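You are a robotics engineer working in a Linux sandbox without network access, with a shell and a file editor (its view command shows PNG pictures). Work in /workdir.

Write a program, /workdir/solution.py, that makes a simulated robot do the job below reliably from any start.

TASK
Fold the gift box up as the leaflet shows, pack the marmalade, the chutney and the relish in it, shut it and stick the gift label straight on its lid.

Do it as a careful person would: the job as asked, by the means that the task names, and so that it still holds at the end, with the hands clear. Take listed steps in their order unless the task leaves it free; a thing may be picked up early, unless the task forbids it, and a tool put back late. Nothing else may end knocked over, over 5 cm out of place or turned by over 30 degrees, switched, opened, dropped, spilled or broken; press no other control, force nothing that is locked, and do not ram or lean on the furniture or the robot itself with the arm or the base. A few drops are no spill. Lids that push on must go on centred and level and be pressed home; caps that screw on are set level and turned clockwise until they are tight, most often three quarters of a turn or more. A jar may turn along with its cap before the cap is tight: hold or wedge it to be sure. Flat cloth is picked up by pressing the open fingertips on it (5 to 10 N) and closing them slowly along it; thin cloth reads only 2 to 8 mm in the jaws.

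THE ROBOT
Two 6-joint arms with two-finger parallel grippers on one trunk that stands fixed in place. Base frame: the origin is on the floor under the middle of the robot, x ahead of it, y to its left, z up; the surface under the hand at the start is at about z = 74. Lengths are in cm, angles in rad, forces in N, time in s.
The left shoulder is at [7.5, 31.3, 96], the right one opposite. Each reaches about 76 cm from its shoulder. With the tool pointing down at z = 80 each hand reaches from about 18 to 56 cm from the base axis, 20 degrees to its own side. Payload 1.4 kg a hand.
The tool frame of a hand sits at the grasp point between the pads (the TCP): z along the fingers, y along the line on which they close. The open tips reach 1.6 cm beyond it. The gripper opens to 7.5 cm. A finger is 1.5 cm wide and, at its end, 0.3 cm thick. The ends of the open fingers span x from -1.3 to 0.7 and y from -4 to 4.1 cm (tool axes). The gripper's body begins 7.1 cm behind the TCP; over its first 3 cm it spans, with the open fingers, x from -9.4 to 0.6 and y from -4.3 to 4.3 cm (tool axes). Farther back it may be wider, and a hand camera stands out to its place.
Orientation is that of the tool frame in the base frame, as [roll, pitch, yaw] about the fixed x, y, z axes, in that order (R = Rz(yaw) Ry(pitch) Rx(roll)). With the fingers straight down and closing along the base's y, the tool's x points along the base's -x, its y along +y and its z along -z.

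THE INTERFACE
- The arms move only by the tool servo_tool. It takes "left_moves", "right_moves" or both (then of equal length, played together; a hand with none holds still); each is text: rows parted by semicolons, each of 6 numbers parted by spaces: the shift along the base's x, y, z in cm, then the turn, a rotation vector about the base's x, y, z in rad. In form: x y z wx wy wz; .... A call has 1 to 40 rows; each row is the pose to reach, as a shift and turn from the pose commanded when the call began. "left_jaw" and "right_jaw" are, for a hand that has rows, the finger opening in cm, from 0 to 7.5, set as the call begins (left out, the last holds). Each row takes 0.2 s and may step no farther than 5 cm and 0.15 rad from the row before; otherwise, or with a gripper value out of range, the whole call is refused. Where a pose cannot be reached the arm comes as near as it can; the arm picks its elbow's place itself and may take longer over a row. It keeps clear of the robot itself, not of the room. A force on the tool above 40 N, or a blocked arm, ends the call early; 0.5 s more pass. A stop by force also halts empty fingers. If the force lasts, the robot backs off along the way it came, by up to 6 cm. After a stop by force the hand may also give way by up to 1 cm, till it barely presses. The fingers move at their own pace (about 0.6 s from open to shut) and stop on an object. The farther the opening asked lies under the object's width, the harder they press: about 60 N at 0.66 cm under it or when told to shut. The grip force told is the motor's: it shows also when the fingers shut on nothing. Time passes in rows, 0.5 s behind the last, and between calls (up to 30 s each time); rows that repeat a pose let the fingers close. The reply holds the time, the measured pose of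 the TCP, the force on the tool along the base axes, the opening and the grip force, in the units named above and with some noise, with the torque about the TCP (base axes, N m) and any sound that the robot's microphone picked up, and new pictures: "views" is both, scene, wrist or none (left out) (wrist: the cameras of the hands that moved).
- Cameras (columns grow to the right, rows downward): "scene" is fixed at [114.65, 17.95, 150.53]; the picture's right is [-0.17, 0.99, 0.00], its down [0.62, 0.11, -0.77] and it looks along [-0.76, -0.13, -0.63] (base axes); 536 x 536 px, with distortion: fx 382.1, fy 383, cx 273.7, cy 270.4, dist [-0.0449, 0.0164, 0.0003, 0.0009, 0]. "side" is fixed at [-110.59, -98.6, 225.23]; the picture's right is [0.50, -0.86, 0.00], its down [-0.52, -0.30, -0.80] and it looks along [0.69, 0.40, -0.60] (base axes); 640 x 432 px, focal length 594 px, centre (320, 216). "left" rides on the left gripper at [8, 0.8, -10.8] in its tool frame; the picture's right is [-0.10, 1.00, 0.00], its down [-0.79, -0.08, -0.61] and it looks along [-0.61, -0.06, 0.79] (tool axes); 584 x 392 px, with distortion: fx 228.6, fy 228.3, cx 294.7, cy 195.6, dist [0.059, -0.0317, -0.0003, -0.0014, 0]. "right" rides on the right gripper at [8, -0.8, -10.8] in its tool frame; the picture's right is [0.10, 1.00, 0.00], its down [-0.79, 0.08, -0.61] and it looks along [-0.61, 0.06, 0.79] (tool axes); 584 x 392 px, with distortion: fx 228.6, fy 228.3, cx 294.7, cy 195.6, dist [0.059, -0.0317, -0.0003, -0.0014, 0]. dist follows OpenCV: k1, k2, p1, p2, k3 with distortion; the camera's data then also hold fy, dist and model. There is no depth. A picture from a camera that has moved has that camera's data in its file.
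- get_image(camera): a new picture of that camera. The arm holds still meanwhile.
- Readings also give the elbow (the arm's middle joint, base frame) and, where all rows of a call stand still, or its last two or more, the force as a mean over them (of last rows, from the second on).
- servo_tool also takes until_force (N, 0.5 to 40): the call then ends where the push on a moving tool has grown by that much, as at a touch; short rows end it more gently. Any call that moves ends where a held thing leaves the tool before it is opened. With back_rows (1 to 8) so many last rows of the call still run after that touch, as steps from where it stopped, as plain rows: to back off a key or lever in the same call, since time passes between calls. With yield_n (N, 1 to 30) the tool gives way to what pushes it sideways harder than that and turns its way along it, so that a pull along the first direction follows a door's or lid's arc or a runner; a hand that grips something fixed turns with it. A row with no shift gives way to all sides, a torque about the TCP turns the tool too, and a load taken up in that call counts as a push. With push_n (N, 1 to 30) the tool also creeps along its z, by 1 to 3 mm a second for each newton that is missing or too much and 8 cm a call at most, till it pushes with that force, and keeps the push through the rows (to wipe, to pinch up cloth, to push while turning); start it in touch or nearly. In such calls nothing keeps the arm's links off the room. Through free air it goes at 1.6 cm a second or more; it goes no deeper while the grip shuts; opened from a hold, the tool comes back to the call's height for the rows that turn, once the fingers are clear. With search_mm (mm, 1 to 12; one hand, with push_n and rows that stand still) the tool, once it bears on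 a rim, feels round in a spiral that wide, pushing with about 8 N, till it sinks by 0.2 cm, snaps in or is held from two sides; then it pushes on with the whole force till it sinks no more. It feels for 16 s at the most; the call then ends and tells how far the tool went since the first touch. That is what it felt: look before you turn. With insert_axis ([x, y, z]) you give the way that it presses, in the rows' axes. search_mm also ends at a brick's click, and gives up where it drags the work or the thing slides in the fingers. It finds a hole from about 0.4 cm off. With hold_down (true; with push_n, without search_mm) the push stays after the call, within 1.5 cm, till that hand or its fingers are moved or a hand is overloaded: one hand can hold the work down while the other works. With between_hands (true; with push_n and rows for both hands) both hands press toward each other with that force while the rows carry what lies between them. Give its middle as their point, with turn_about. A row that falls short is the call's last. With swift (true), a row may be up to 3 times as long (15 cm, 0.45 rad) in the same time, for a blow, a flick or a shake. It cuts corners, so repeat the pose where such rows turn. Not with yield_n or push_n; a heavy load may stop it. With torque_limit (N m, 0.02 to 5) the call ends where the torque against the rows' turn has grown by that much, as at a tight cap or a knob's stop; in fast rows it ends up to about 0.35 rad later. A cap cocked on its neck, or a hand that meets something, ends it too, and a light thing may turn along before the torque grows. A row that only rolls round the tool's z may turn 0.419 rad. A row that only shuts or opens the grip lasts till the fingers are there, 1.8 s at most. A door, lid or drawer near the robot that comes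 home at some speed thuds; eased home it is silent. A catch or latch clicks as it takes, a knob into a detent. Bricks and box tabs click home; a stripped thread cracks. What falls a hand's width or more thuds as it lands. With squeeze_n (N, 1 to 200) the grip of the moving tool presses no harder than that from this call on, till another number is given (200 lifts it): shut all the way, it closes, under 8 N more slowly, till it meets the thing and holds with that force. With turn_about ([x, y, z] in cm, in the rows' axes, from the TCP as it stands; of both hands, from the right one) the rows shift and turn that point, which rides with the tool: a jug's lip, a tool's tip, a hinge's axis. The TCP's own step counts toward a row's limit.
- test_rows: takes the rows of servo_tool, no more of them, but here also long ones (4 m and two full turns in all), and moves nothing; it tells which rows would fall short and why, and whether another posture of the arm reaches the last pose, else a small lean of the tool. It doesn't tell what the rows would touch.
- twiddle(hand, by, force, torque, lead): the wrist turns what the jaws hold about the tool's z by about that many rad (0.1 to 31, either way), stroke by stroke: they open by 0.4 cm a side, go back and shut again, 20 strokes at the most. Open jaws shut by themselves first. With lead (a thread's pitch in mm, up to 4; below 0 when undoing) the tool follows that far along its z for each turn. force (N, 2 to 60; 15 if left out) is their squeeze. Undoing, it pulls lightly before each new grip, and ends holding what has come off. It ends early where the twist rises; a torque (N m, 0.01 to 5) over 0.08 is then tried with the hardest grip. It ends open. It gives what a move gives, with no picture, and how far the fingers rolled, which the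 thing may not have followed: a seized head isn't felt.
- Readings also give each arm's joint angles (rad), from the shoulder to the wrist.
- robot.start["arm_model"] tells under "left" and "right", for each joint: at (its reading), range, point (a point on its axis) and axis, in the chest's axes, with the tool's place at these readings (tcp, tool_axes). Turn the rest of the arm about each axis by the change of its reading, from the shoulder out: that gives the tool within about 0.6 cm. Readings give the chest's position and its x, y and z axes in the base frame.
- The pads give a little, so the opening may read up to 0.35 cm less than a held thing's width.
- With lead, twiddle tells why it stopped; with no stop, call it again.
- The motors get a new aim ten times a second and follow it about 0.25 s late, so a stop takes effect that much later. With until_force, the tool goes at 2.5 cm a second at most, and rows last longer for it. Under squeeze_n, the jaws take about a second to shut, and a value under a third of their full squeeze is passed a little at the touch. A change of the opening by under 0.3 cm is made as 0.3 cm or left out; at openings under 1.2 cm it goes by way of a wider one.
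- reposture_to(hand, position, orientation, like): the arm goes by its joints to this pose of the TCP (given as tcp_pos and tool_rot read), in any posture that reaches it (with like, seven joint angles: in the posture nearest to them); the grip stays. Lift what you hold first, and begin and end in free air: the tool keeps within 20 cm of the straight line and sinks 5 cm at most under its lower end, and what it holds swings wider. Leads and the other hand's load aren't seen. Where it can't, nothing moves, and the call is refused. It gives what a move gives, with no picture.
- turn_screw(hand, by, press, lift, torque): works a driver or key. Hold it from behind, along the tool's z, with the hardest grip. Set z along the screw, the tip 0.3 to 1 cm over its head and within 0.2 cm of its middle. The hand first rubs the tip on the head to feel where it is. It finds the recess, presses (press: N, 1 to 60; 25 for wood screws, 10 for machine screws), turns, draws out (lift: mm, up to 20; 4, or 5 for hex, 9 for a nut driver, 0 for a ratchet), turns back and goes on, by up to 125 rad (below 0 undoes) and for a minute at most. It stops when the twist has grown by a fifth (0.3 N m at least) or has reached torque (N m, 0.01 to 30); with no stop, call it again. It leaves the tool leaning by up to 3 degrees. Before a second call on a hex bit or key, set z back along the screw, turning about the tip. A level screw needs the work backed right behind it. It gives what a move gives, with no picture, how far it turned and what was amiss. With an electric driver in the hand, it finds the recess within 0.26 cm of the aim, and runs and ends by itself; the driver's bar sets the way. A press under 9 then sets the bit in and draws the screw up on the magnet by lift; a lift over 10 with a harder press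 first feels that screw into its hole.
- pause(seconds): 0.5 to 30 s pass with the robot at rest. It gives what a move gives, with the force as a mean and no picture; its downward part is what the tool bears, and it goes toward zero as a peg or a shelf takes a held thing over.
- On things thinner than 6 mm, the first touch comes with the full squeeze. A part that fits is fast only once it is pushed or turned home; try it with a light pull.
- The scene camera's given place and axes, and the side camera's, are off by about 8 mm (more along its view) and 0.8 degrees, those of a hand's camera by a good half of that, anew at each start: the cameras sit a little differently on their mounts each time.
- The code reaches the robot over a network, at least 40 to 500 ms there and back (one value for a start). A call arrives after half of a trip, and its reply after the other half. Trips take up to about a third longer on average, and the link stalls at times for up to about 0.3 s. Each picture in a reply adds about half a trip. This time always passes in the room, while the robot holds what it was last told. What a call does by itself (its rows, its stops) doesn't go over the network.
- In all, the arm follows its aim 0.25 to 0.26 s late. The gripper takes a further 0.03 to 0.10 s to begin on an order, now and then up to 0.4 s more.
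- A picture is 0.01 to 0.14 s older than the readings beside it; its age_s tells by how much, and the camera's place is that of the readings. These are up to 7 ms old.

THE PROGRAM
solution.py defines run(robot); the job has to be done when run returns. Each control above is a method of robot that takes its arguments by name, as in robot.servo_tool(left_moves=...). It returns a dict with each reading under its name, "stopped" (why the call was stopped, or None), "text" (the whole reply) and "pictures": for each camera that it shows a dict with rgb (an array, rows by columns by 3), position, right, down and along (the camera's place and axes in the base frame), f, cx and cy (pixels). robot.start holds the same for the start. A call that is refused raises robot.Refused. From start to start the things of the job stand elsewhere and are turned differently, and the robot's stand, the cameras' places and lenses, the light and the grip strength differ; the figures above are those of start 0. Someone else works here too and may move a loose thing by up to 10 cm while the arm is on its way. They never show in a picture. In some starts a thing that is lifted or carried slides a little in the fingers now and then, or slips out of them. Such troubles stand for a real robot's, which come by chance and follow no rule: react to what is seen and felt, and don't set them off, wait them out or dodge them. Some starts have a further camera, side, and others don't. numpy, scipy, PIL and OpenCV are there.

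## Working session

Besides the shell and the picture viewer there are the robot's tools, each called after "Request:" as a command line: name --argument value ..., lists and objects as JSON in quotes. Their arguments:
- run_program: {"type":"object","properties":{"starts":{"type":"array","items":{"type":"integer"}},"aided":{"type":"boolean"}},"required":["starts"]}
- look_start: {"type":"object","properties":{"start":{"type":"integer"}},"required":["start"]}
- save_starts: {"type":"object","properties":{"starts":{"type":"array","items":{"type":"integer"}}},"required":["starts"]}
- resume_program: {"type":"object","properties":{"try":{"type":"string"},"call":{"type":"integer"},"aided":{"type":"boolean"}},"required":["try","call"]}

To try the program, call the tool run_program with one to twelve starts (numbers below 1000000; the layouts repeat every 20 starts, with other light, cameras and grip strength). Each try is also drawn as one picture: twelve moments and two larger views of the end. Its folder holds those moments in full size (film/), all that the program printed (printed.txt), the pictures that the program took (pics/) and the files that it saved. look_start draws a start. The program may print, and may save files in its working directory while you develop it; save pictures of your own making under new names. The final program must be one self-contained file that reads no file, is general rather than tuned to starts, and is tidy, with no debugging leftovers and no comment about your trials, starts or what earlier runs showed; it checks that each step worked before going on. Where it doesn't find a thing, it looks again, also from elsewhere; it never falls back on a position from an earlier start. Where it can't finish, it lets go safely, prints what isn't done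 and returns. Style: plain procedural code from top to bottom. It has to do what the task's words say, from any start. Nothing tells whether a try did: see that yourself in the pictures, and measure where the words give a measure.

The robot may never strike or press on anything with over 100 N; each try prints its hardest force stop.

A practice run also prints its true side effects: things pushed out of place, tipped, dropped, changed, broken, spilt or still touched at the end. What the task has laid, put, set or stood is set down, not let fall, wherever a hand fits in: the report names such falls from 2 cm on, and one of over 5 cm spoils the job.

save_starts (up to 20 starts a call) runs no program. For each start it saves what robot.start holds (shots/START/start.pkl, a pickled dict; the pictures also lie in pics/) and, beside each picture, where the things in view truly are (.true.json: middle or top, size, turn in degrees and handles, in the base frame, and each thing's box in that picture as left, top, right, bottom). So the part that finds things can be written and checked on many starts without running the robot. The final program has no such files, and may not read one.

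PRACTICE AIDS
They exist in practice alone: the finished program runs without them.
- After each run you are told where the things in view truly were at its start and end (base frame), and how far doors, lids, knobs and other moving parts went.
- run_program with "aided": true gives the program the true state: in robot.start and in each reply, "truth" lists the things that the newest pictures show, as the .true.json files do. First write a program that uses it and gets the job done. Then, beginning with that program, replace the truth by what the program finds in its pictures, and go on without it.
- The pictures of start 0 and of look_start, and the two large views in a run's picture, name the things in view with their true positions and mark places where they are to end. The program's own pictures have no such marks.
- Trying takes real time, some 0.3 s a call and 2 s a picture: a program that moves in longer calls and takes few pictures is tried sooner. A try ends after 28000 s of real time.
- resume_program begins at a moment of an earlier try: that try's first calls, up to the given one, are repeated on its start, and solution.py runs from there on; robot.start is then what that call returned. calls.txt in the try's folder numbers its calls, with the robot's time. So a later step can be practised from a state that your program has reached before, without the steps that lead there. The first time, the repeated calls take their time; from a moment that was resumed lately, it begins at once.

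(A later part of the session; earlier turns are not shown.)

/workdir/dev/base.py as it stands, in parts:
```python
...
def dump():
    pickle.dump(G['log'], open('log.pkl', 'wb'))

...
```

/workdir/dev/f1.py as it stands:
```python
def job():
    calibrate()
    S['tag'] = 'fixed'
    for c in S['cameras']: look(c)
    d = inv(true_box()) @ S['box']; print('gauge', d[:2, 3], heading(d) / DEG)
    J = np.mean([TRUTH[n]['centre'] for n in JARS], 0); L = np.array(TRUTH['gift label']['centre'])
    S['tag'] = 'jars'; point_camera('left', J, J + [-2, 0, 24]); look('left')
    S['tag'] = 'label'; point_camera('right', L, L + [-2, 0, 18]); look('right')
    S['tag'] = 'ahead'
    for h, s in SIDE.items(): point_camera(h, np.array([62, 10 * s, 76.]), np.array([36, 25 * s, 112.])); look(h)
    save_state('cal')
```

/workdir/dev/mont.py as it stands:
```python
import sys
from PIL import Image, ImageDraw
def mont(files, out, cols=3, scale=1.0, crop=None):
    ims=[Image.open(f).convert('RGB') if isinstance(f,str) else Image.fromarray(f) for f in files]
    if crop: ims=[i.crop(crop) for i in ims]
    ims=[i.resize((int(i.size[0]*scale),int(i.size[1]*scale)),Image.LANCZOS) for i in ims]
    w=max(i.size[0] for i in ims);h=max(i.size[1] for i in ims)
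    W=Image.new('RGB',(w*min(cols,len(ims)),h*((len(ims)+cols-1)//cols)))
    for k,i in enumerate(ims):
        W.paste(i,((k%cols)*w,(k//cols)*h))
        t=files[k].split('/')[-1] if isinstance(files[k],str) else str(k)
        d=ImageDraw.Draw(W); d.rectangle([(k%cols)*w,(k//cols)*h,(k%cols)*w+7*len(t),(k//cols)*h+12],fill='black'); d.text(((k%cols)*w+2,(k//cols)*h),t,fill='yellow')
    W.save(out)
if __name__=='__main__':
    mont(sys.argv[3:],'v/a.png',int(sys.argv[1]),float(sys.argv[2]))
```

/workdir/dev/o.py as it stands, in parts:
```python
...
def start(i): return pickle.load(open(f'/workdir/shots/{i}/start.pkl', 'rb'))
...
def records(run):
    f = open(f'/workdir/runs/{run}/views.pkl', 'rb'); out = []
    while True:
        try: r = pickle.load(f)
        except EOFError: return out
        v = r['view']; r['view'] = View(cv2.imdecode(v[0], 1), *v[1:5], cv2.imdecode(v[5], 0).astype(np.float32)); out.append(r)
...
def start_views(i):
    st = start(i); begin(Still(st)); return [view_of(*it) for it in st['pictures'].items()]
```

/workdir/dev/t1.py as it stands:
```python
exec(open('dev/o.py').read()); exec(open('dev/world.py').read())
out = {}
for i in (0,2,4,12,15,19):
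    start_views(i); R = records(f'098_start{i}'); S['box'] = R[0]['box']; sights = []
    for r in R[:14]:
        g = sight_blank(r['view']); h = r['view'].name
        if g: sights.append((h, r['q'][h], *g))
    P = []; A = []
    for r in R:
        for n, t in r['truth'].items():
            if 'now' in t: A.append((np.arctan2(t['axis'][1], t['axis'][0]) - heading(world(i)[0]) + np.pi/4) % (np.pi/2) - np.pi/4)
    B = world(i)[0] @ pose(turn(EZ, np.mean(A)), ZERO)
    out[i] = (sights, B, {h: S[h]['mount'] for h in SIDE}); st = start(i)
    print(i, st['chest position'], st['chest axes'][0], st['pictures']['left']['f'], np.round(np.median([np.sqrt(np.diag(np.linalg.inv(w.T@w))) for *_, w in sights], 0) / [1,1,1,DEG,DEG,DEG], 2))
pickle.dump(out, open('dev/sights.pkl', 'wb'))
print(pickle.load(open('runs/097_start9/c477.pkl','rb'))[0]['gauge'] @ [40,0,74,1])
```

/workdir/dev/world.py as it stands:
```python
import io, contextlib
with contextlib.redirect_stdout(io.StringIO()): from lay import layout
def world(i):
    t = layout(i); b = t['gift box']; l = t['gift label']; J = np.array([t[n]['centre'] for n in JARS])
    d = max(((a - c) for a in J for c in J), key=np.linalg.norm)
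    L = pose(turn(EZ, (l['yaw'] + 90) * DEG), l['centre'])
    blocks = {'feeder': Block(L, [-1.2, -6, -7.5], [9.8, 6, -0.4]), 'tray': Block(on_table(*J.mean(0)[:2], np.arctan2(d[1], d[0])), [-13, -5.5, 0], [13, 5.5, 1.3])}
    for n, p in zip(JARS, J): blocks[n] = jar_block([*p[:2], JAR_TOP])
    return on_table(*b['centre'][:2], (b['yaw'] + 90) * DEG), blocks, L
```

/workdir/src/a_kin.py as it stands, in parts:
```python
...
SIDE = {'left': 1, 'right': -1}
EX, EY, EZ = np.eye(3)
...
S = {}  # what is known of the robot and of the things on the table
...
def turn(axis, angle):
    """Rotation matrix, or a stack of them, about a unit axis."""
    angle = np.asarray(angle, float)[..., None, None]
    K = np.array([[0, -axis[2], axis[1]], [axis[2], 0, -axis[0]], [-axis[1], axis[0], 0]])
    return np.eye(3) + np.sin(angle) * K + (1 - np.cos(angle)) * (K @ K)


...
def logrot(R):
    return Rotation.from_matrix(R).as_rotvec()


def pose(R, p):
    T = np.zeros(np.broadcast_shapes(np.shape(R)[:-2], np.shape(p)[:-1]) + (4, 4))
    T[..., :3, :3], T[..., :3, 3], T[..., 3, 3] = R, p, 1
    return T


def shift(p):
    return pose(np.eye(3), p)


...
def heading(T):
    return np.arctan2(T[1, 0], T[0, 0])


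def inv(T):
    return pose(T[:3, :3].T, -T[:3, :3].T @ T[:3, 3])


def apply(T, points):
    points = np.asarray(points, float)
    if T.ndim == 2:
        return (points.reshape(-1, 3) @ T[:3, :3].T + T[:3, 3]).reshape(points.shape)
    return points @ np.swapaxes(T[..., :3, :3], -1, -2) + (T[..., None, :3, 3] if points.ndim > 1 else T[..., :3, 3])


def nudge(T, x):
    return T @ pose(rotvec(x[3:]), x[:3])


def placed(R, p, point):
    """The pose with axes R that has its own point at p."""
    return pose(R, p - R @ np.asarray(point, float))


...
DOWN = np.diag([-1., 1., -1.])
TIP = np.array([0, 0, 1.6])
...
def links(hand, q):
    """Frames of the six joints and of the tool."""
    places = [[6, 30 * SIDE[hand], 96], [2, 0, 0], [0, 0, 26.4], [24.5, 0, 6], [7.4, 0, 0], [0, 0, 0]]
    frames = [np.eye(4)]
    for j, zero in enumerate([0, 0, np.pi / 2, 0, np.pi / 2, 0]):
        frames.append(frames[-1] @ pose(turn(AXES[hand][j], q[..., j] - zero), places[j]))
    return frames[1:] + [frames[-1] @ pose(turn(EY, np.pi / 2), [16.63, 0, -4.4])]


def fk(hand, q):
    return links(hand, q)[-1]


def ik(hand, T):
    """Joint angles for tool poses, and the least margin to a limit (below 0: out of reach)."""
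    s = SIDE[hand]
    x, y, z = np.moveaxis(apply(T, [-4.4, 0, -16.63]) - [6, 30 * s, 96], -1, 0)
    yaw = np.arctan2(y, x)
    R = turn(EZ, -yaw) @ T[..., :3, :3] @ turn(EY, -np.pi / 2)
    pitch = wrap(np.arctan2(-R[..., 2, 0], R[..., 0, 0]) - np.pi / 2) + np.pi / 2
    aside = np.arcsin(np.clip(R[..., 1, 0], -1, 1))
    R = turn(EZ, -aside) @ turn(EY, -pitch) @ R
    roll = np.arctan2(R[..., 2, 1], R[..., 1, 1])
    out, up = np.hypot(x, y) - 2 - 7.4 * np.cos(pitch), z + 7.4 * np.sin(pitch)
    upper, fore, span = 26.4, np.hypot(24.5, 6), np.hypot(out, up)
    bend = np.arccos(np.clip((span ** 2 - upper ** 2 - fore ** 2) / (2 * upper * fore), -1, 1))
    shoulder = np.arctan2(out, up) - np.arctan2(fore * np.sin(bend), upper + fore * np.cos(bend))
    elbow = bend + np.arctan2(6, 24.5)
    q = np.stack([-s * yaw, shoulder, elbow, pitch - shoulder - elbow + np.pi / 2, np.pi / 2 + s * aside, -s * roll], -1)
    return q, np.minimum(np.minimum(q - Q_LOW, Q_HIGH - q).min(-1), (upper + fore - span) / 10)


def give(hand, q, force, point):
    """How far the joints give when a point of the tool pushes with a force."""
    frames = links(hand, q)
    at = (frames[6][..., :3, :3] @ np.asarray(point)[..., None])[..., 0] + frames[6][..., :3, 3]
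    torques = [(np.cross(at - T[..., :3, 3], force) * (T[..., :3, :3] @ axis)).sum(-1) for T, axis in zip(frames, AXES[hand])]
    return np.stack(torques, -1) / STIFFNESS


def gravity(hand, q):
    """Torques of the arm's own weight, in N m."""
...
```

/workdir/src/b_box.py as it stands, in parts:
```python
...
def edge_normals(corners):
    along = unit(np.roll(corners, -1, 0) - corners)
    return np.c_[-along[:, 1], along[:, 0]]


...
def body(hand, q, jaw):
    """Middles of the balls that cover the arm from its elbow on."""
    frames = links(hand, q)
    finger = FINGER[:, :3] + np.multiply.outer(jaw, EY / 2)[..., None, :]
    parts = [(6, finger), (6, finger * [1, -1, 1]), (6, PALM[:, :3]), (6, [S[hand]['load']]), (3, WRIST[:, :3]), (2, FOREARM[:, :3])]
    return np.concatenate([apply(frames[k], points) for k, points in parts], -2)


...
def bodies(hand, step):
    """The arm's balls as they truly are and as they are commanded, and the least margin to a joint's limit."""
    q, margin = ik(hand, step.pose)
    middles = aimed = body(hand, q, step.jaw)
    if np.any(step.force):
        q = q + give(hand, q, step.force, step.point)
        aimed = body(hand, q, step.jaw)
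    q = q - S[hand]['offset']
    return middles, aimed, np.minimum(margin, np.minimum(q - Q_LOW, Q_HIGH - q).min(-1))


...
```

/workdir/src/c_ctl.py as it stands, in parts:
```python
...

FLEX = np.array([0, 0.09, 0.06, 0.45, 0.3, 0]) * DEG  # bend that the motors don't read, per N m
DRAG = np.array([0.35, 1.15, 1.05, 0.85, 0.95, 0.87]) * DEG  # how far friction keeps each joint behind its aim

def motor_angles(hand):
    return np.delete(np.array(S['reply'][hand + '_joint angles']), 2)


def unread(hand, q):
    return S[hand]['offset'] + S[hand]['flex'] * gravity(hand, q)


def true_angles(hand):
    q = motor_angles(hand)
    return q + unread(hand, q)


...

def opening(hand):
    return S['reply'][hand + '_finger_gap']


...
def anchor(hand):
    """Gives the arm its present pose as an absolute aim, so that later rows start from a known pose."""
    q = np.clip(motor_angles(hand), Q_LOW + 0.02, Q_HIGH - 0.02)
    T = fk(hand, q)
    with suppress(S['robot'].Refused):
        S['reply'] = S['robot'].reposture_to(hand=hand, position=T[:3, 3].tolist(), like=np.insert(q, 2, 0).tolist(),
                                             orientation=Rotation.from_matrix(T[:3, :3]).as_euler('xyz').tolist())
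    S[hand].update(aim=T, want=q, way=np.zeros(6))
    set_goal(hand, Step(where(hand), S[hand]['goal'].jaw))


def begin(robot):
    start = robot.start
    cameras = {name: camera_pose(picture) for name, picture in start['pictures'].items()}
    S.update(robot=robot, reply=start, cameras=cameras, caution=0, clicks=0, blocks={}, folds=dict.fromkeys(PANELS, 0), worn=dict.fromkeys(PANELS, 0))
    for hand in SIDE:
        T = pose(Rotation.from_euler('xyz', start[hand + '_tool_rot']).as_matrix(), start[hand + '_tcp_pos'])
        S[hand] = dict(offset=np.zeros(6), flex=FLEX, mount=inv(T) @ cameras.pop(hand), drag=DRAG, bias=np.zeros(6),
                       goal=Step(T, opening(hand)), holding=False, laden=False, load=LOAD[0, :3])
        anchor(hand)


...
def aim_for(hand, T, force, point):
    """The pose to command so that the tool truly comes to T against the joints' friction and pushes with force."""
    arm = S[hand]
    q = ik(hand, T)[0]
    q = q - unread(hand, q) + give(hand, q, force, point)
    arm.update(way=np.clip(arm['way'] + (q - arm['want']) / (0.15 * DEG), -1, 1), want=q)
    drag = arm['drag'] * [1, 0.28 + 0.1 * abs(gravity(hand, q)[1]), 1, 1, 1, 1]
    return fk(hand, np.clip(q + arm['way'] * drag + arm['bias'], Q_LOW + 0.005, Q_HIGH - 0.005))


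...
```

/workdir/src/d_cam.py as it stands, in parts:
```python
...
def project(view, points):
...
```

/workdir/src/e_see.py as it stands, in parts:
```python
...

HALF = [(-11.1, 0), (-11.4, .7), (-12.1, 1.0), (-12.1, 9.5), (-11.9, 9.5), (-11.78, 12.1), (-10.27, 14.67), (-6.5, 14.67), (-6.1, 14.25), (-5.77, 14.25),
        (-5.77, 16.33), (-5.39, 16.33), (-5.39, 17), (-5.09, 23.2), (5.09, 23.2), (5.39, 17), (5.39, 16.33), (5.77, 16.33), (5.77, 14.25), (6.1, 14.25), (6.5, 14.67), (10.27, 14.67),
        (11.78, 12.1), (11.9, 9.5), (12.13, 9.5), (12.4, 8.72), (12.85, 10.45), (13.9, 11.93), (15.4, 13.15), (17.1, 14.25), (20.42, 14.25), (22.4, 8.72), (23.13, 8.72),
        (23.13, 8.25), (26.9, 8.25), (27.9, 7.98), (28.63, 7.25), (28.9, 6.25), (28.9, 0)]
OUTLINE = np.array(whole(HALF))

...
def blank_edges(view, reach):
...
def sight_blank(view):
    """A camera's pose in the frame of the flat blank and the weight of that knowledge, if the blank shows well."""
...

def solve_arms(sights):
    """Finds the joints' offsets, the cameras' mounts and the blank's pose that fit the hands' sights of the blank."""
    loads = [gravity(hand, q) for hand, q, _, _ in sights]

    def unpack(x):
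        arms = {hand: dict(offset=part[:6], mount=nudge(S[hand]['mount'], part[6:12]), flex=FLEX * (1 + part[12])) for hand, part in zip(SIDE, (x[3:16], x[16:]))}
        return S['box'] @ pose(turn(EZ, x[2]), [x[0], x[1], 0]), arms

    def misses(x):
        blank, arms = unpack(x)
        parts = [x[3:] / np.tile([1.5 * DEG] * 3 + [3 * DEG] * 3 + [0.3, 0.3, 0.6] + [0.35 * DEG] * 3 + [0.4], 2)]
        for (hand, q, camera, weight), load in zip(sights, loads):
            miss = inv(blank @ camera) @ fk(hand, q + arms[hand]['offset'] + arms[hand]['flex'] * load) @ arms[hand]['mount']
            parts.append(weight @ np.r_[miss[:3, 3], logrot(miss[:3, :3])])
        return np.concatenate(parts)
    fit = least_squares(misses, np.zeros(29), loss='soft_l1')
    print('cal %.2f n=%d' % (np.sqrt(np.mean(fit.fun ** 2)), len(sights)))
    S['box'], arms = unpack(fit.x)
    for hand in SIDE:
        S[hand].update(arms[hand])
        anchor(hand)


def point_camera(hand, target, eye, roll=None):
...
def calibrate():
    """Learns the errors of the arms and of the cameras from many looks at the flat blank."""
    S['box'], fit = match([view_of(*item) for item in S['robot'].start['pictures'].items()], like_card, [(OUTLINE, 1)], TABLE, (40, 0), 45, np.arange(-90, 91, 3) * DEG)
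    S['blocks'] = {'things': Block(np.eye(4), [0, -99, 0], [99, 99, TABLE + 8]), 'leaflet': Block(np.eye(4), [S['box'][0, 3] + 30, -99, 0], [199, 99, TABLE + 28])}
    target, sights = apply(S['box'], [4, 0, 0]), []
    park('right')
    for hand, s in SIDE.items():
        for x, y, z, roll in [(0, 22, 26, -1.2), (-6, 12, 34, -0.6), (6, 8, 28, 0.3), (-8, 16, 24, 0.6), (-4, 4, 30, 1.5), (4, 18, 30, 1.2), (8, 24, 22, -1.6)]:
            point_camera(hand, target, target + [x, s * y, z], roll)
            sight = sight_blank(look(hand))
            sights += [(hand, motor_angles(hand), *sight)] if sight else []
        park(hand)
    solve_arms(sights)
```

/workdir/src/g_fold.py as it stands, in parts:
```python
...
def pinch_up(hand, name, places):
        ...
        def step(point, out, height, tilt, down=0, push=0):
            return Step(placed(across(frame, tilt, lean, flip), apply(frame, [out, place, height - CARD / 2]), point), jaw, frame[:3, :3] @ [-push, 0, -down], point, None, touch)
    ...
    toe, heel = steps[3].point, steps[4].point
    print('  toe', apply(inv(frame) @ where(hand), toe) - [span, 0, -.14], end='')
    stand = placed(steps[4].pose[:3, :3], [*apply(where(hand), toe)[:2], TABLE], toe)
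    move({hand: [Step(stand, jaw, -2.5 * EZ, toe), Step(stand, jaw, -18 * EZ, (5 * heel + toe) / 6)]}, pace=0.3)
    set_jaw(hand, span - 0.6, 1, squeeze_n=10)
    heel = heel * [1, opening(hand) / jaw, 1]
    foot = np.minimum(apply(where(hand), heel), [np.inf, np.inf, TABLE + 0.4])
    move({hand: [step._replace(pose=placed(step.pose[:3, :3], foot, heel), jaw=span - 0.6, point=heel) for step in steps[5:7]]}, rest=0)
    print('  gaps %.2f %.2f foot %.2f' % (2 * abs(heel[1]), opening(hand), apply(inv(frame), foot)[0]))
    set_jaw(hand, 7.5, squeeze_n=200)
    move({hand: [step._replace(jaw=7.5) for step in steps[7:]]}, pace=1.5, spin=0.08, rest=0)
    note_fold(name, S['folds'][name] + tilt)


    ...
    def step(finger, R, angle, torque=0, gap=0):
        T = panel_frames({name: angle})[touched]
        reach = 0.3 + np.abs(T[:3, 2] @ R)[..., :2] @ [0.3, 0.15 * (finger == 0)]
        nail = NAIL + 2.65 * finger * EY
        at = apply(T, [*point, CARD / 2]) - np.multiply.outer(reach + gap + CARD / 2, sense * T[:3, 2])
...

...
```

```bash
cd /workdir && cat > dev/t2.py <<'E'
exec(open('dev/o.py').read())
out = pickle.load(open('dev/sights.pkl', 'rb'))
# linearise about the fitted model, then compare families of extra terms by their evidence
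data = []
for i, (sights, B, M) in out.items():
  R = records(f'098_start{i}')
  for hand in SIDE:
    ss = [s for s in sights if s[0] == hand]; loads = [gravity(hand, s[1]) for s in ss]
    Q = [r['q'][hand] for r in R[:14]]; S['reply'] = start(i); Q = [motor_angles(hand)] + Q
    dirs = [next(np.sign(Q[k] - Q[k-1]) for k in range(1, 15) if np.allclose(Q[k], s[1])) for s in ss]
    def chain(q, E):
        F = [np.eye(4)] + links(hand, q); T = np.eye(4)
        for k in range(7): T = nudge(T @ inv(F[k]) @ F[k + 1], E[k]) if k < 6 else T @ inv(F[k]) @ F[k + 1]
        return T
    sh = shift([6, 30 * SIDE[hand], 90])
    def tool(x, q, l, d):
        e = x[18:].reshape(-1, 6)
        return nudge(sh, x[12:18]) @ inv(sh) @ chain(q + x[:6] + FLEX * l + e[0] * l + e[1] * np.tanh(l / .05) + e[2] * d + e[3] * np.sin(q) + e[4] * np.cos(q) + e[5] * np.sin(2*q) + e[6] * np.cos(2*q), e[7:])
    def f(x): return np.concatenate([w @ (lambda m: np.r_[m[:3, 3], logrot(m[:3, :3])])(inv(B @ c) @ tool(x, q, l, d) @ nudge(M[hand], x[6:12])) for (_, q, c, w), l, d in zip(ss, loads, dirs)])
    n = 18 + 78; P = np.array([1.5 * DEG] * 3 + [3 * DEG] * 3 + [0.3, 0.3, 0.6] + [0.35 * DEG] * 3 + [2] * 3 + [1e-4] * 3)
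    x = np.r_[least_squares(lambda x: np.r_[x / P, f(np.r_[x, np.zeros(78)])], np.zeros(18)).x, np.zeros(78)]
    r = f(x); J = np.array([(f(x + 1e-6 * e) - r) / 1e-6 for e in np.eye(n)]).T
    data.append((J, J @ x - r))
pickle.dump(data, open('dev/lin.pkl', 'wb'))
E
OMP_NUM_THREADS=1 python3 -c "exec(open('dev/t2.py').read())"
cat > dev/t3.py <<'E'
import pickle, numpy as np
from scipy.linalg import block_diag
from scipy.optimize import minimize
DEG = np.pi / 180; np.set_printoptions(precision=2, suppress=True, linewidth=200)
data = pickle.load(open('dev/lin.pkl', 'rb')); y = np.concatenate([d[1] for d in data]); JJ = np.concatenate([d[0] for d in data])
g = lambda k, js=range(6): [18 + 6 * k + j for j in js]
own = {'o123': ([0,1,2], DEG), 'o456': ([3,4,5], DEG), 'mxy': ([6,7], 1), 'mz': ([8], 1), 'mr': ([9,10,11], DEG), 'b': ([12,13,14], 1), 'br': ([15,16], DEG), 'flex23': (g(0, [1,2]), DEG), 'flex45': (g(0, [3,4]), DEG), 'playg': (g(1), DEG), 'dir': (g(2), DEG), 'ecc': (g(3) + g(4), DEG), 'ecc2': (g(5) + g(6), DEG),
       'len': (sum([g(k, range(3)) for k in range(7, 12)], []), 1), 'tilt': (sum([g(k, range(3, 6)) for k in range(7, 12)], []), DEG)}
sh = {'S' + k: v for k, v in own.items()}
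K = [block_diag(*[u * u * J[:, ix] @ J[:, ix].T for J, _ in data]) for ix, u in own.values()] + [u * u * JJ[:, ix] @ JJ[:, ix].T for ix, u in sh.values()] + [np.eye(len(y))]
def nll(t):
    C = sum(np.exp(2 * a) * k for a, k in zip(t, K)); Ci = np.linalg.inv(C); al = Ci @ y
    return .5 * (y @ al + np.linalg.slogdet(C)[1]), np.array([np.exp(2 * a) * ((Ci * k).sum() - al @ k @ al) for a, k in zip(t, K)])
o = minimize(nll, np.full(len(K), -1.), jac=True, method='L-BFGS-B', bounds=[(-6, 2)] * len(K)); sd = np.exp(o.x)
al = np.linalg.solve(sum(a * a * k for a, k in zip(sd, K)), y)
print(' '.join('%s=%.2f' % p for p in zip(list(own) + list(sh) + ['noise'], sd) if p[1] > .008))
for (k, (ix, u)), a in zip(sh.items(), sd[len(own):]):
    if a > .008: print(k, a * a * u * JJ[:, ix].T @ al)
E
python3 dev/t3.py
```

```text
o123=0.34 o456=2.02 mxy=0.31 mz=0.68 mr=0.28 b=0.70 br=0.14 dir=0.05 ecc=0.05 ecc2=0.02 So456=0.01 Sbr=0.59 Sflex23=0.06 Sflex45=0.11 Splayg=0.12 Sdir=0.08 Secc=0.09 Secc2=0.02 Stilt=0.06 noise=0.64
So456 [-0.  0.  0.]
Sbr [-0.01 -0.83]
Sflex23 [-0.07 -0.04]
Sflex45 [-0.1  -0.01]
Splayg [0.   0.05 0.02 0.09 0.16 0.  ]
Sdir [-0.17 -0.04 -0.07 -0.06  0.01 -0.01]
Secc [-0.08 -0.02 -0.02 -0.01 -0.02  0.09  0.06  0.09  0.07 -0.1   0.   -0.01]
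Secc2 [-0.    0.    0.   -0.01  0.   -0.01 -0.    0.01  0.   -0.    0.   -0.01]
Stilt [ 0.04  0.01  0.    0.01  0.01 -0.01  0.09  0.   -0.01 -0.03 -0.   -0.01  0.    0.05 -0.  ]
```

```bash
cd /workdir && cat > dev/t4.py <<'E'
exec(open('dev/o.py').read())
out = pickle.load(open('dev/sights.pkl', 'rb'))
H = np.array(HALF); nE = len(H) - 1; NN = edge_normals(OUTLINE)[:nE]
def which(P):
    p = np.c_[P[:, 0], abs(P[:, 1])][:, None]; a, d = H[:-1], np.diff(H, axis=0); t = np.clip(((p - a) * d).sum(-1) / (d * d).sum(-1), 0, 1)
    k = np.linalg.norm(p - a - t[..., None] * d, axis=-1).argmin(1); return k, t[np.arange(len(k)), k] - .5
A, Y, cnt = [], [], np.zeros(nE)
for i, (sights, B, M) in out.items():
    R = records(f'098_start{i}')
    for hand, q, c, w in sights:
        v = next(r['view'] for r in R if np.allclose(r['q'][hand], q) and r['view'].name == hand)._replace(pose=c)
        P, U, N = blank_edges(v, 2); k, t = which(P); n3 = np.c_[NN[k, 0], NN[k, 1] * np.sign(P[:, 1]), 0 * k]
        res = lambda v, P: ((project(v, P) - U) * N).sum(1)
        r = res(v, P); J = np.array([(res(v._replace(pose=nudge(v.pose, 1e-5 * e)), P) - r) / 1e-5 for e in np.eye(6)]).T
        d = (res(v, P + .01 * n3) - r) / .01; dz = (res(v, P + .01 * EZ) - r) / .01
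        G = np.c_[np.eye(nE)[k] * d[:, None], np.eye(nE)[k] * (d * t)[:, None], np.ones(len(k)), dz * (P[:, 2] == 0)]
        wt = 1 / np.sqrt(1 + (r / .4) ** 2); J, G, r = J * wt[:, None], G * wt[:, None], r * wt
        Pj = np.eye(len(r)) - J @ np.linalg.pinv(J); A.append(Pj @ G); Y.append(-Pj @ r); cnt += np.bincount(k, minlength=nE)
A, Y = np.concatenate(A), np.concatenate(Y); x = np.linalg.solve(A.T @ A + 10 * np.eye(A.shape[1]), A.T @ Y)
print(Y.std(), (Y - A @ x).std(), x[-2:])
for k in range(nE):
    if cnt[k]: print(HALF[k], HALF[k + 1], int(cnt[k]), '%.2f %.2f' % (x[k] - x[nE + k] / 2, x[k] + x[nE + k] / 2))
E
OMP_NUM_THREADS=1 python3 -c "exec(open('dev/t4.py').read())"
```

```text
0.182009276387588 0.15458118105606652 [-0.01 -0.  ]
(-12.1, 1.0) (-12.1, 9.5) 1134 0.00 -0.01
(-11.9, 9.5) (-11.78, 12.1) 267 -0.02 -0.05
(-11.78, 12.1) (-10.27, 14.67) 235 -0.02 0.03
(-10.27, 14.67) (-6.5, 14.67) 436 0.03 0.02
(-5.77, 14.25) (-5.77, 16.33) 259 -0.01 0.00
(-5.39, 17) (-5.09, 23.2) 655 -0.03 -0.02
(-5.09, 23.2) (5.09, 23.2) 620 0.00 0.01
(5.09, 23.2) (5.39, 17) 1010 0.01 0.00
(5.77, 16.33) (5.77, 14.25) 332 0.04 0.02
(6.5, 14.67) (10.27, 14.67) 731 0.02 0.01
(10.27, 14.67) (11.78, 12.1) 507 0.05 0.01
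(11.78, 12.1) (11.9, 9.5) 557 -0.02 -0.00
(12.4, 8.72) (12.85, 10.45) 163 -0.05 0.08
(12.85, 10.45) (13.9, 11.93) 405 0.05 0.02
(13.9, 11.93) (15.4, 13.15) 377 0.01 0.05
(15.4, 13.15) (17.1, 14.25) 342 0.05 0.07
(17.1, 14.25) (20.42, 14.25) 536 0.00 0.00
(20.42, 14.25) (22.4, 8.72) 989 -0.00 -0.02
(23.13, 8.25) (26.9, 8.25) 672 -0.01 0.00
(28.9, 6.25) (28.9, 0) 1068 -0.01 -0.01
```

```bash
cd /workdir && cat > dev/t4.py <<'E'
exec(open('dev/o.py').read())
out = pickle.load(open('dev/sights.pkl', 'rb'))
arms = []
for i, (sights, B, M) in out.items():
  R = records(f'098_start{i}')
  for hand in SIDE:
    ss = [s for s in sights if s[0] == hand]
    S['reply'] = start(i); Q = [motor_angles(hand)] + [r['q'][hand] for r in R[:14]]
    arms.append((hand, np.array([s[1] for s in ss]), np.array([inv(B @ s[2]) for s in ss]), np.array([s[3] for s in ss]), np.array([gravity(hand, s[1]) for s in ss]),
                 np.array([next(np.sign(Q[k] - Q[k-1]) for k in range(1, 15) if np.allclose(Q[k], s[1])) for s in ss]), M[hand]))
def kabsch(a, b):
    R = Rotation.align_vectors(b - b.mean(0), a - a.mean(0))[0].as_matrix(); return pose(R, b.mean(0) - R @ a.mean(0))
def test(c, half, mode):
    G = {}
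    for h in SIDE:
        p = (np.array(c) + np.mgrid[-1:2:2, -1:2:2, -1:2:2].reshape(3, -1).T * half) * [1, SIDE[h], 1]; q = ik(h, pose(DOWN, p))[0]; G[h] = (p, q, np.array([gravity(h, a) for a in q]))
    P = np.array([.7 * DEG] * 3 + [2.5 * DEG] * 3 + [0.3, 0.3, 0.7] + [0.3 * DEG] * 3 + [.1] * 3)
    def f1(arm, x, s):
        h, q, Ci, W, L, D, M = arm; p, gq, gl = G[h]
        e = lambda l: x[:6] + DEG * (s[:6] * l + s[6:12] * np.tanh(l / .05))
        a = fk(h, gq + e(gl))[:, :3, 3]
        base = kabsch(a, p) if mode == 'k' else placed(turn(EY, s[18] * DEG * (mode == 't')), p.mean(0), a.mean(0))
        m = Ci @ shift(x[12:15]) @ base @ fk(h, q + e(L) + DEG * s[12:18] * D) @ nudge(M, x[6:12])
        return np.r_[x / P, (W @ np.c_[m[:, :3, 3], logrot(m[:, :3, :3])][..., None]).ravel() / .7]
    X = np.zeros((12, 15)); s = np.zeros(19); Ps = np.array([.3] * 18 + [1])
    for it in range(4):
        Js, Jx, rs = [], [], []
        for arm, x in zip(arms, X):
            r = f1(arm, x, s); rs.append(r); Jx.append(np.array([(f1(arm, x + 1e-6 * e, s) - r) / 1e-6 for e in np.eye(15)]).T); Js.append(np.array([(f1(arm, x, s + 1e-6 * e) - r) / 1e-6 for e in np.eye(19)]).T)
        from scipy.linalg import block_diag
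        J = np.r_[np.c_[block_diag(*Jx), np.concatenate(Js)], np.c_[np.zeros((19, 180)), np.diag(1 / Ps)]]; r = np.r_[np.concatenate(rs), s / Ps]
        d = np.linalg.lstsq(J, -r)[0]; X += d[:180].reshape(12, 15); s += d[180:]
    print(mode, c, half, '%.0f' % (r @ r), s[1:5].round(2), s[7:11].round(2), s[12:].round(2))
for mode in 'nkt':
    for c in [(30, 30, 85), (38, 30, 85), (35, 22, 85)]: test(c, 7, mode)
E
OMP_NUM_THREADS=1 python3 -c "exec(open('dev/t4.py').read())"
```

```text
n (30, 30, 85) 7 1071 [-0.    0.2  -0.02 -0.36] [-0.02 -0.53  0.14  0.25] [-0.14  0.01 -0.08 -0.07  0.01  0.07  0.  ]
n (38, 30, 85) 7 1087 [-0.01  0.19 -0.01 -0.35] [-0.01 -0.49  0.14  0.25] [-0.14  0.01 -0.08 -0.06  0.02  0.07  0.  ]
n (35, 22, 85) 7 1126 [-0.01  0.18 -0.01 -0.34] [ 0.01 -0.48  0.14  0.24] [-0.14  0.01 -0.08 -0.06  0.01  0.07  0.  ]
k (30, 30, 85) 7 789 [ 0.01 -0.01  0.21  0.36] [0.42 0.23 0.14 0.14] [-0.15 -0.05 -0.05 -0.01 -0.    0.04  0.  ]
k (38, 30, 85) 7 770 [0.02 0.04 0.15 0.34] [0.32 0.06 0.14 0.14] [-0.16 -0.06 -0.05 -0.02 -0.01  0.04  0.  ]
k (35, 22, 85) 7 939 [0.01 0.11 0.12 0.61] [ 0.46 -0.12  0.15  0.14] [-0.14 -0.05 -0.05 -0.01  0.    0.03  0.  ]
t (30, 30, 85) 7 683 [0.02 0.05 0.14 0.27] [ 0.12 -0.11  0.12  0.16] [-0.17 -0.03 -0.06 -0.07 -0.    0.03 -0.84]
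t (38, 30, 85) 7 691 [0.02 0.05 0.14 0.26] [ 0.13 -0.13  0.12  0.16] [-0.17 -0.03 -0.06 -0.07 -0.    0.03 -0.83]
t (35, 22, 85) 7 750 [0.02 0.04 0.15 0.28] [ 0.12 -0.08  0.12  0.16] [-0.17 -0.03 -0.06 -0.07  0.    0.03 -0.84]
```

```bash
cd /workdir && python3 - <<'E'
p='src/e_see.py'; s=open(p).read()
a=s.index("HALF = ["); b=s.index("OUTLINE = ")
s=s[:a]+'''HALF = [(-11.1, 0), (-11.4, .7), (-12.1, 1.0), (-12.09, 9.5), (-11.88, 9.5), (-11.73, 12.16), (-10.29, 14.7), (-6.5, 14.7), (-6.1, 14.25), (-5.78, 14.25),
        (-5.78, 16.33), (-5.38, 16.33), (-5.38, 17), (-5.08, 23.2), (5.08, 23.2), (5.38, 17), (5.38, 16.33), (5.78, 16.33), (5.78, 14.25), (6.1, 14.25), (6.5, 14.7), (10.29, 14.7),
        (11.75, 12.16), (11.9, 9.5), (12.13, 9.5), (12.45, 8.72), (12.78, 10.45), (13.88, 11.94), (15.37, 13.19), (16.98, 14.25), (20.42, 14.25), (22.38, 8.72), (23.13, 8.72),
        (23.13, 8.25), (26.9, 8.25), (27.9, 7.98), (28.63, 7.25), (28.89, 6.25), (28.89, 0)]
'''+s[b:]
open(p,'w').write(s)
E
./mk dev/f1.py; OMP_NUM_THREADS=1 python3 -c "exec(open('dev/t1.py').read())" >/dev/null; sed -i 's/^for mode in .nkt.:/for mode in "nt":/; s/for c in \[(30, 30, 85), (38, 30, 85), (35, 22, 85)\]/for c in [(33, 30, 85), (33, 30, 95)]/' dev/t4.py; OMP_NUM_THREADS=1 python3 -c "exec(open('dev/t4.py').read())"
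```

```text
n (33, 30, 85) 7 1065 [-0.    0.16  0.03 -0.36] [-0.11 -0.38  0.13  0.24] [-0.14  0.   -0.08 -0.07  0.01  0.06 -0.  ]
n (33, 30, 95) 7 1078 [-0.01  0.14  0.04 -0.33] [-0.02 -0.26  0.13  0.23] [-0.14 -0.   -0.08 -0.05  0.01  0.06 -0.  ]
t (33, 30, 85) 7 677 [0.03 0.01 0.19 0.26] [0.03 0.03 0.11 0.15] [-0.17 -0.03 -0.06 -0.07 -0.    0.02 -0.83]
t (33, 30, 95) 7 685 [0.02 0.01 0.21 0.28] [0.08 0.08 0.11 0.15] [-0.17 -0.04 -0.06 -0.06 -0.    0.02 -0.85]
```

```bash
cd /workdir && cat > dev/t5.py <<'E'
exec(open('dev/o.py').read()); exec(open('dev/world.py').read())
E = []
for i in range(20):
    vs = start_views(i); S['box'] = B = world(i)[0]
    if i in (0,2,4,12,15,19): vs = [r['view'] for r in records(f'098_start{i}') if r['tag'] == 'fixed']
    for v in vs:
        if v.name in SIDE: continue
        g = sight_blank(v)
        if g:
            e = logrot((B @ g[0])[:3, :3] @ v.pose[:3, :3].T) / DEG; E.append(e); print(i, v.name[:2], e.round(1), ((B @ g[0]) - v.pose)[:3, 3].round(1), end=' | ')
print(); print(len(E), np.mean(E, 0), np.std(E, 0))
E
OMP_NUM_THREADS=1 python3 -c "exec(open('dev/t5.py').read())"
```

```text
0 sc [ 0.  -0.2 -0.8] [-0.8 -1.1  0. ] | 0 si [-0.5 -0.3 -0. ] [-1.8  1.9 -0.2] | 1 sc [ 0.6 -0.1 -0.3] [ 0.9  0.5 -0.2] | 1 si [ 0.1 -0.2 -0.1] [-0.6 -0.2 -0.3] | 2 sc [-1.4 -0.   0.1] [-0.5  0.3 -0.6] | 2 si [0.1 0.5 0.4] [ 0.3 -0.5 -0.2] | 3 sc [ 0.1  0.5 -0.7] [-0.7 -0.3  0.6] | 3 si [0.6 0.  0.2] [ 0.1 -1.6  0.3] | 4 sc [ 1.3  1.1 -0.5] [ 0.1  0.4 -0.6] | 4 si [-0.4  0.4  0.1] [-0.1  0.7 -1. ] | 5 sc [1.  0.6 0.5] [-0.3  1.6 -0.1] | 5 si [ 0.4  0.7 -0.2] [ 1.3 -0.5 -0.1] | 6 sc [-0.8 -0.3  0.2] [-1.1 -0.3  0.2] | 6 si [-0.4  0.3  0.3] [ 0.4 -0.4 -0.5] | 7 sc [-0.2  0.9 -0.4] [ 1.2  1.3 -1. ] | 7 si [-0.1  0.1  0.5] [-0.4  0.1  0.2] | 8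 sc [-0.3  0.4  0.6] [-0.6  0.5 -0.8] | 8 si [ 0.3  0.5 -0.5] [ 0.5 -0.1 -0.2] | 9 sc [ 1.1  0.2 -0.3] [-1.1  1.1 -0.8] | 9 si [ 0.1  0.3 -0.5] [-0.1  0.4 -0.3] | 10 sc [0.  0.2 0.1] [ 0.  -0.  -0.2] | 10 si [-0.2 -0.1  0.3] [ 0.2  0.2 -0.4] | 11 sc [-0.1  0.9 -0.4] [-0.4 -0.4  0.1] | 11 si [0.1 0.1 0.1] [-0.6 -0.2  0.1] | 12 sc [0.5 0.3 0.2] [ 0.1  1.3 -0.6] | 12 si [-0.2  0.4  0.1] [ 0.6  0.2 -0.3] | 13 sc [-0.5 -0.5  0.5] [-0.2 -0.5 -0.3] | 13 si [-0.8  0.   0.4] [-0.8 -0.7 -1. ] | 14 sc [ 1.1 -0.5 -0.3] [-0.8 -0.1 -0.9] | 14 si [ 1.2  0.6 -0.5] [ 1.  -0.5  0.7] | 15 sc [ 0.5  1.1 -0.7] [ 0.7 -1.   0.7] | 15 si [ 1.2  0.  -0.3] [ 0.8 -1.8  0.1] | 16 sc [ 0.2 -0.4  0.5] [-1.3  0.4 -0.6] | 16 si [ 0.5 -0.4 -0. ] [ 0.7 -0.9  0.5] | 17 sc [ 0.2 -0.   1. ] [ 1.1 -0.4 -0.1] | 17 si [-0.4 -0.4  0.3] [-1.3  0.1 -1.2] | 18 sc [-0.4 -0.4  0.6] [ 0.8  0.2 -1.5] | 18 si [ 0.  -0.2  0.3] [-0.   0.4  0.6] | 19 sc [-0.2 -0.5  0.4] [ 0.2  1.8 -1.8] | 19 si [-0.4  0.6  0.1] [ 0.6  1.1 -0. ] | 
40 [0.1  0.16 0.03] [0.59 0.44 0.42]
```

```bash
cd /workdir && python3 - <<'E'
def sub(p, *pairs):
    s = open(p).read()
    for a, b in zip(pairs[::2], pairs[1::2]):
        assert s.count(a) == 1, (p, a, s.count(a)); s = s.replace(a, b)
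    open(p, 'w').write(s)
open('dev/sub.py','w').write('''def sub(p, *pairs):
    s = open(p).read()
    for a, b in zip(pairs[::2], pairs[1::2]):
        assert s.count(a) == 1, (p, a, s.count(a)); s = s.replace(a, b)
    open(p, 'w').write(s)
def redef(p, name, text):
    """replaces (or removes) a top-level function"""
    import re
    s = open(p).read(); m = re.search(r'^def %s\\(.*?(?=^\\S|\\Z)' % name, s, re.S | re.M); assert m, name
    open(p, 'w').write(s[:m.start()] + (text.strip('\\n') + '\\n\\n\\n' if text else '') + s[m.end():])
''')
exec(open('dev/sub.py').read())
sub('src/a_kin.py', "    frames = [np.eye(4)]\n", "    frames = [S[hand]['base']]\n",
    "    s = SIDE[hand]\n    x, y, z =", "    s, T = SIDE[hand], inv(S[hand]['base']) @ T\n    x, y, z =")
sub('src/b_box.py', '''    middles = aimed = body(hand, q, step.jaw)
    if np.any(step.force):
        q = q + give(hand, q, step.force, step.point)
        aimed = body(hand, q, step.jaw)
    q = q - S[hand]['offset']
''', '''    middles = body(hand, q, step.jaw)
    q = q - S[hand]['offset'] + (give(hand, q, step.force, step.point) if np.any(step.force) else 0)
    aimed = apply(inv(S[hand]['base']), body(hand, q, step.jaw))
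''')
sub('src/c_ctl.py', "FLEX = np.array([0, 0.09, 0.06, 0.45, 0.3, 0]) * DEG  # bend that the motors don't read, per N m\n",
 "FLEX = np.array([0, 0.03, 0.01, 0.19, 0.26, 0]) * DEG  # bend that the motors don't read, per N m\nPLAY = np.array([0.17, 0.03, 0.03, 0.11, 0.15, 0]) * DEG  # and play that they don't read\n",
 "    return S[hand]['offset'] + S[hand]['flex'] * gravity(hand, q)\n",
 "    torques = gravity(hand, q)\n    return S[hand]['offset'] + FLEX * torques + PLAY * np.r_[-S[hand]['swung'], np.tanh(20 * torques[1:])]\n",
 "    T = fk(hand, q)\n    with suppress", "    T = as_read(hand, q)\n    with suppress",
 "def opening(hand):", "def as_read(hand, q):\n    return inv(S[hand]['base']) @ fk(hand, q)\n\n\ndef opening(hand):",
 "flex=FLEX, mount", "base=np.eye(4), swung=0, mount",
 "    arm.update(way=np.clip(arm['way'] + (q - arm['want']) / (0.15 * DEG), -1, 1), want=q)\n",
 "    change = (q - arm['want']) / (0.15 * DEG)\n    arm.update(way=np.clip(arm['way'] + change, -1, 1), swung=np.clip(arm['swung'] + 0.3 * change[0], -1, 1), want=q)\n",
 "    return fk(hand, np.clip(q + arm['way']", "    return as_read(hand, np.clip(q + arm['way']")
redef('src/e_see.py', 'solve_arms', '''
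def solve_arms(sights):
    """Finds the joints' offsets, the places of the shoulders and cameras and the blank's pose that fit the hands' sights of the blank."""
    blank, mounts = S['box'], {hand: S[hand]['mount'] for hand in SIDE}
    homes = {hand: ik(hand, pose(DOWN, [33, 30 * s, 85]))[0] for hand, s in SIDE.items()}  # here the readings tell the tool's place best
    sagged = {hand: q + unread(hand, q) for hand, q in homes.items()}

    def misses(x):
        S['box'] = blank @ pose(turn(EZ, x[2]), [x[0], x[1], 0])
        parts = [x[3:] / np.tile([0.45 * DEG] * 3 + [2.5 * DEG] * 3 + [0.3, 0.3, 0.65] + [0.3 * DEG] * 3 + [0.15] * 3, 2)]
        for hand, errors in zip(SIDE, x[3:].reshape(2, -1)):
            base = placed(turn(EY, -0.83 * DEG), as_read(hand, homes[hand])[:3, 3] + errors[12:], as_read(hand, sagged[hand])[:3, 3])
            S[hand].update(offset=errors[:6], mount=nudge(mounts[hand], errors[6:12]), base=base)
            angles, cameras, weights = map(np.array, zip(*sights[hand]))
            miss = np.linalg.inv(S['box'] @ cameras) @ fk(hand, angles + errors[:6]) @ S[hand]['mount']
            parts.append((weights @ np.c_[miss[:, :3, 3], logrot(miss[:, :3, :3])][..., None]).ravel())
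        return np.concatenate(parts)
    fit = least_squares(misses, np.zeros(33), loss='soft_l1', f_scale=2)
    print('cal %.2f n=%d' % (np.sqrt(np.mean(misses(fit.x) ** 2)), sum(map(len, sights.values()))))
    for hand in SIDE:
        anchor(hand)
    return fit, misses
''')
sub('src/e_see.py', "target, sights = apply(S['box'], [4, 0, 0]), []", "target, sights = apply(S['box'], [4, 0, 0]), {hand: [] for hand in SIDE}",
  "sights += [(hand, motor_angles(hand), *sight)] if sight else []", "sights[hand] += [(true_angles(hand), *sight)] if sight else []")
E
./mk dev/f1.py; cat > dev/t5.py <<'E'
exec(open('dev/o.py').read())
out = pickle.load(open('dev/sights.pkl', 'rb'))
for i, (sights, B, M) in out.items():
    start_views(i); S['box'] = B; ss = {h: [] for h in SIDE}; last = {h: motor_angles(h) for h in SIDE}
    for h, q, c, w in sights:
        S[h]['swung'] = np.sign(q[0] - last[h][0]); last[h] = q; ss[h].append((q + unread(h, q), c, w))
    fit, misses = solve_arms(ss); d = inv(B) @ S['box']; print(i, d[:2, 3], round(heading(d) / DEG, 2), end=' ')
    Q = {h: ik(h, pose(DOWN, [38, 0, 76]))[0] for h in SIDE}
    def tips(x): misses(x); return np.concatenate([apply(inv(S['box']) @ fk(h, Q[h] + S[h]['offset']), TIP) for h in SIDE])
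    t = tips(fit.x); J = np.array([(tips(fit.x + 1e-6 * e) - t) / 1e-6 for e in np.eye(33)]).T
    print(np.sqrt(np.diag(J @ np.linalg.inv(fit.jac.T @ fit.jac) @ J.T)))
E
OMP_NUM_THREADS=1 python3 -c "exec(open('dev/t5.py').read())"
```

```text
cal 0.88 n=14
0 [1.25 0.11] 0.11 [0.03 0.06 0.09 0.05 0.06 0.09]
cal 0.86 n=11
2 [ 1.59 -0.59] 0.88 [0.03 0.06 0.08 0.06 0.13 0.16]
cal 0.79 n=14
4 [0.08 0.07] 0.46 [0.06 0.06 0.1  0.1  0.06 0.11]
cal 0.99 n=14
12 [0.48 0.67] 1.31 [0.04 0.06 0.09 0.04 0.07 0.1 ]
cal 0.71 n=14
15 [-1.27  0.22] 0.03 [0.03 0.06 0.08 0.06 0.07 0.09]
cal 1.07 n=14
19 [-0.99  0.58] -0.8 [0.05 0.04 0.08 0.05 0.06 0.1 ]
```

```bash
cd /workdir && sed -i 's/as_read(hand, sagged\[hand\])/as_read(hand, sagged[hand] + errors[:6])/' src/e_see.py && ./mk dev/f1.py && OMP_NUM_THREADS=1 python3 -c "exec(open('dev/t5.py').read())" | paste - - && python3 - <<'E'
exec(open('dev/o.py').read())
ims=[]
for i in (2,15,19):
    ims += [r['view'].rgb for r in records(f'098_start{i}') if r['tag'] in ('jars','label','ahead')][:3]
mont(ims,'v/a.png',3,.8)
E
```

```text
cal 0.85 n=14	0 [-0.01  0.03] 0.25 [0.03 0.07 0.08 0.06 0.06 0.09]
cal 0.76 n=11	2 [-0.07  0.03] -0.01 [0.03 0.06 0.08 0.07 0.13 0.14]
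cal 0.70 n=14	4 [-0.04  0.06] -0.39 [0.06 0.06 0.09 0.11 0.07 0.1 ]
cal 0.91 n=14	12 [ 0.18 -0.02] 0.01 [0.04 0.06 0.09 0.04 0.07 0.1 ]
cal 0.72 n=14	15 [-0.01 -0.02] 0.0 [0.03 0.06 0.08 0.07 0.07 0.09]
cal 1.04 n=14	19 [ 0.11 -0.  ] -0.04 [0.05 0.05 0.08 0.06 0.06 0.09]
```

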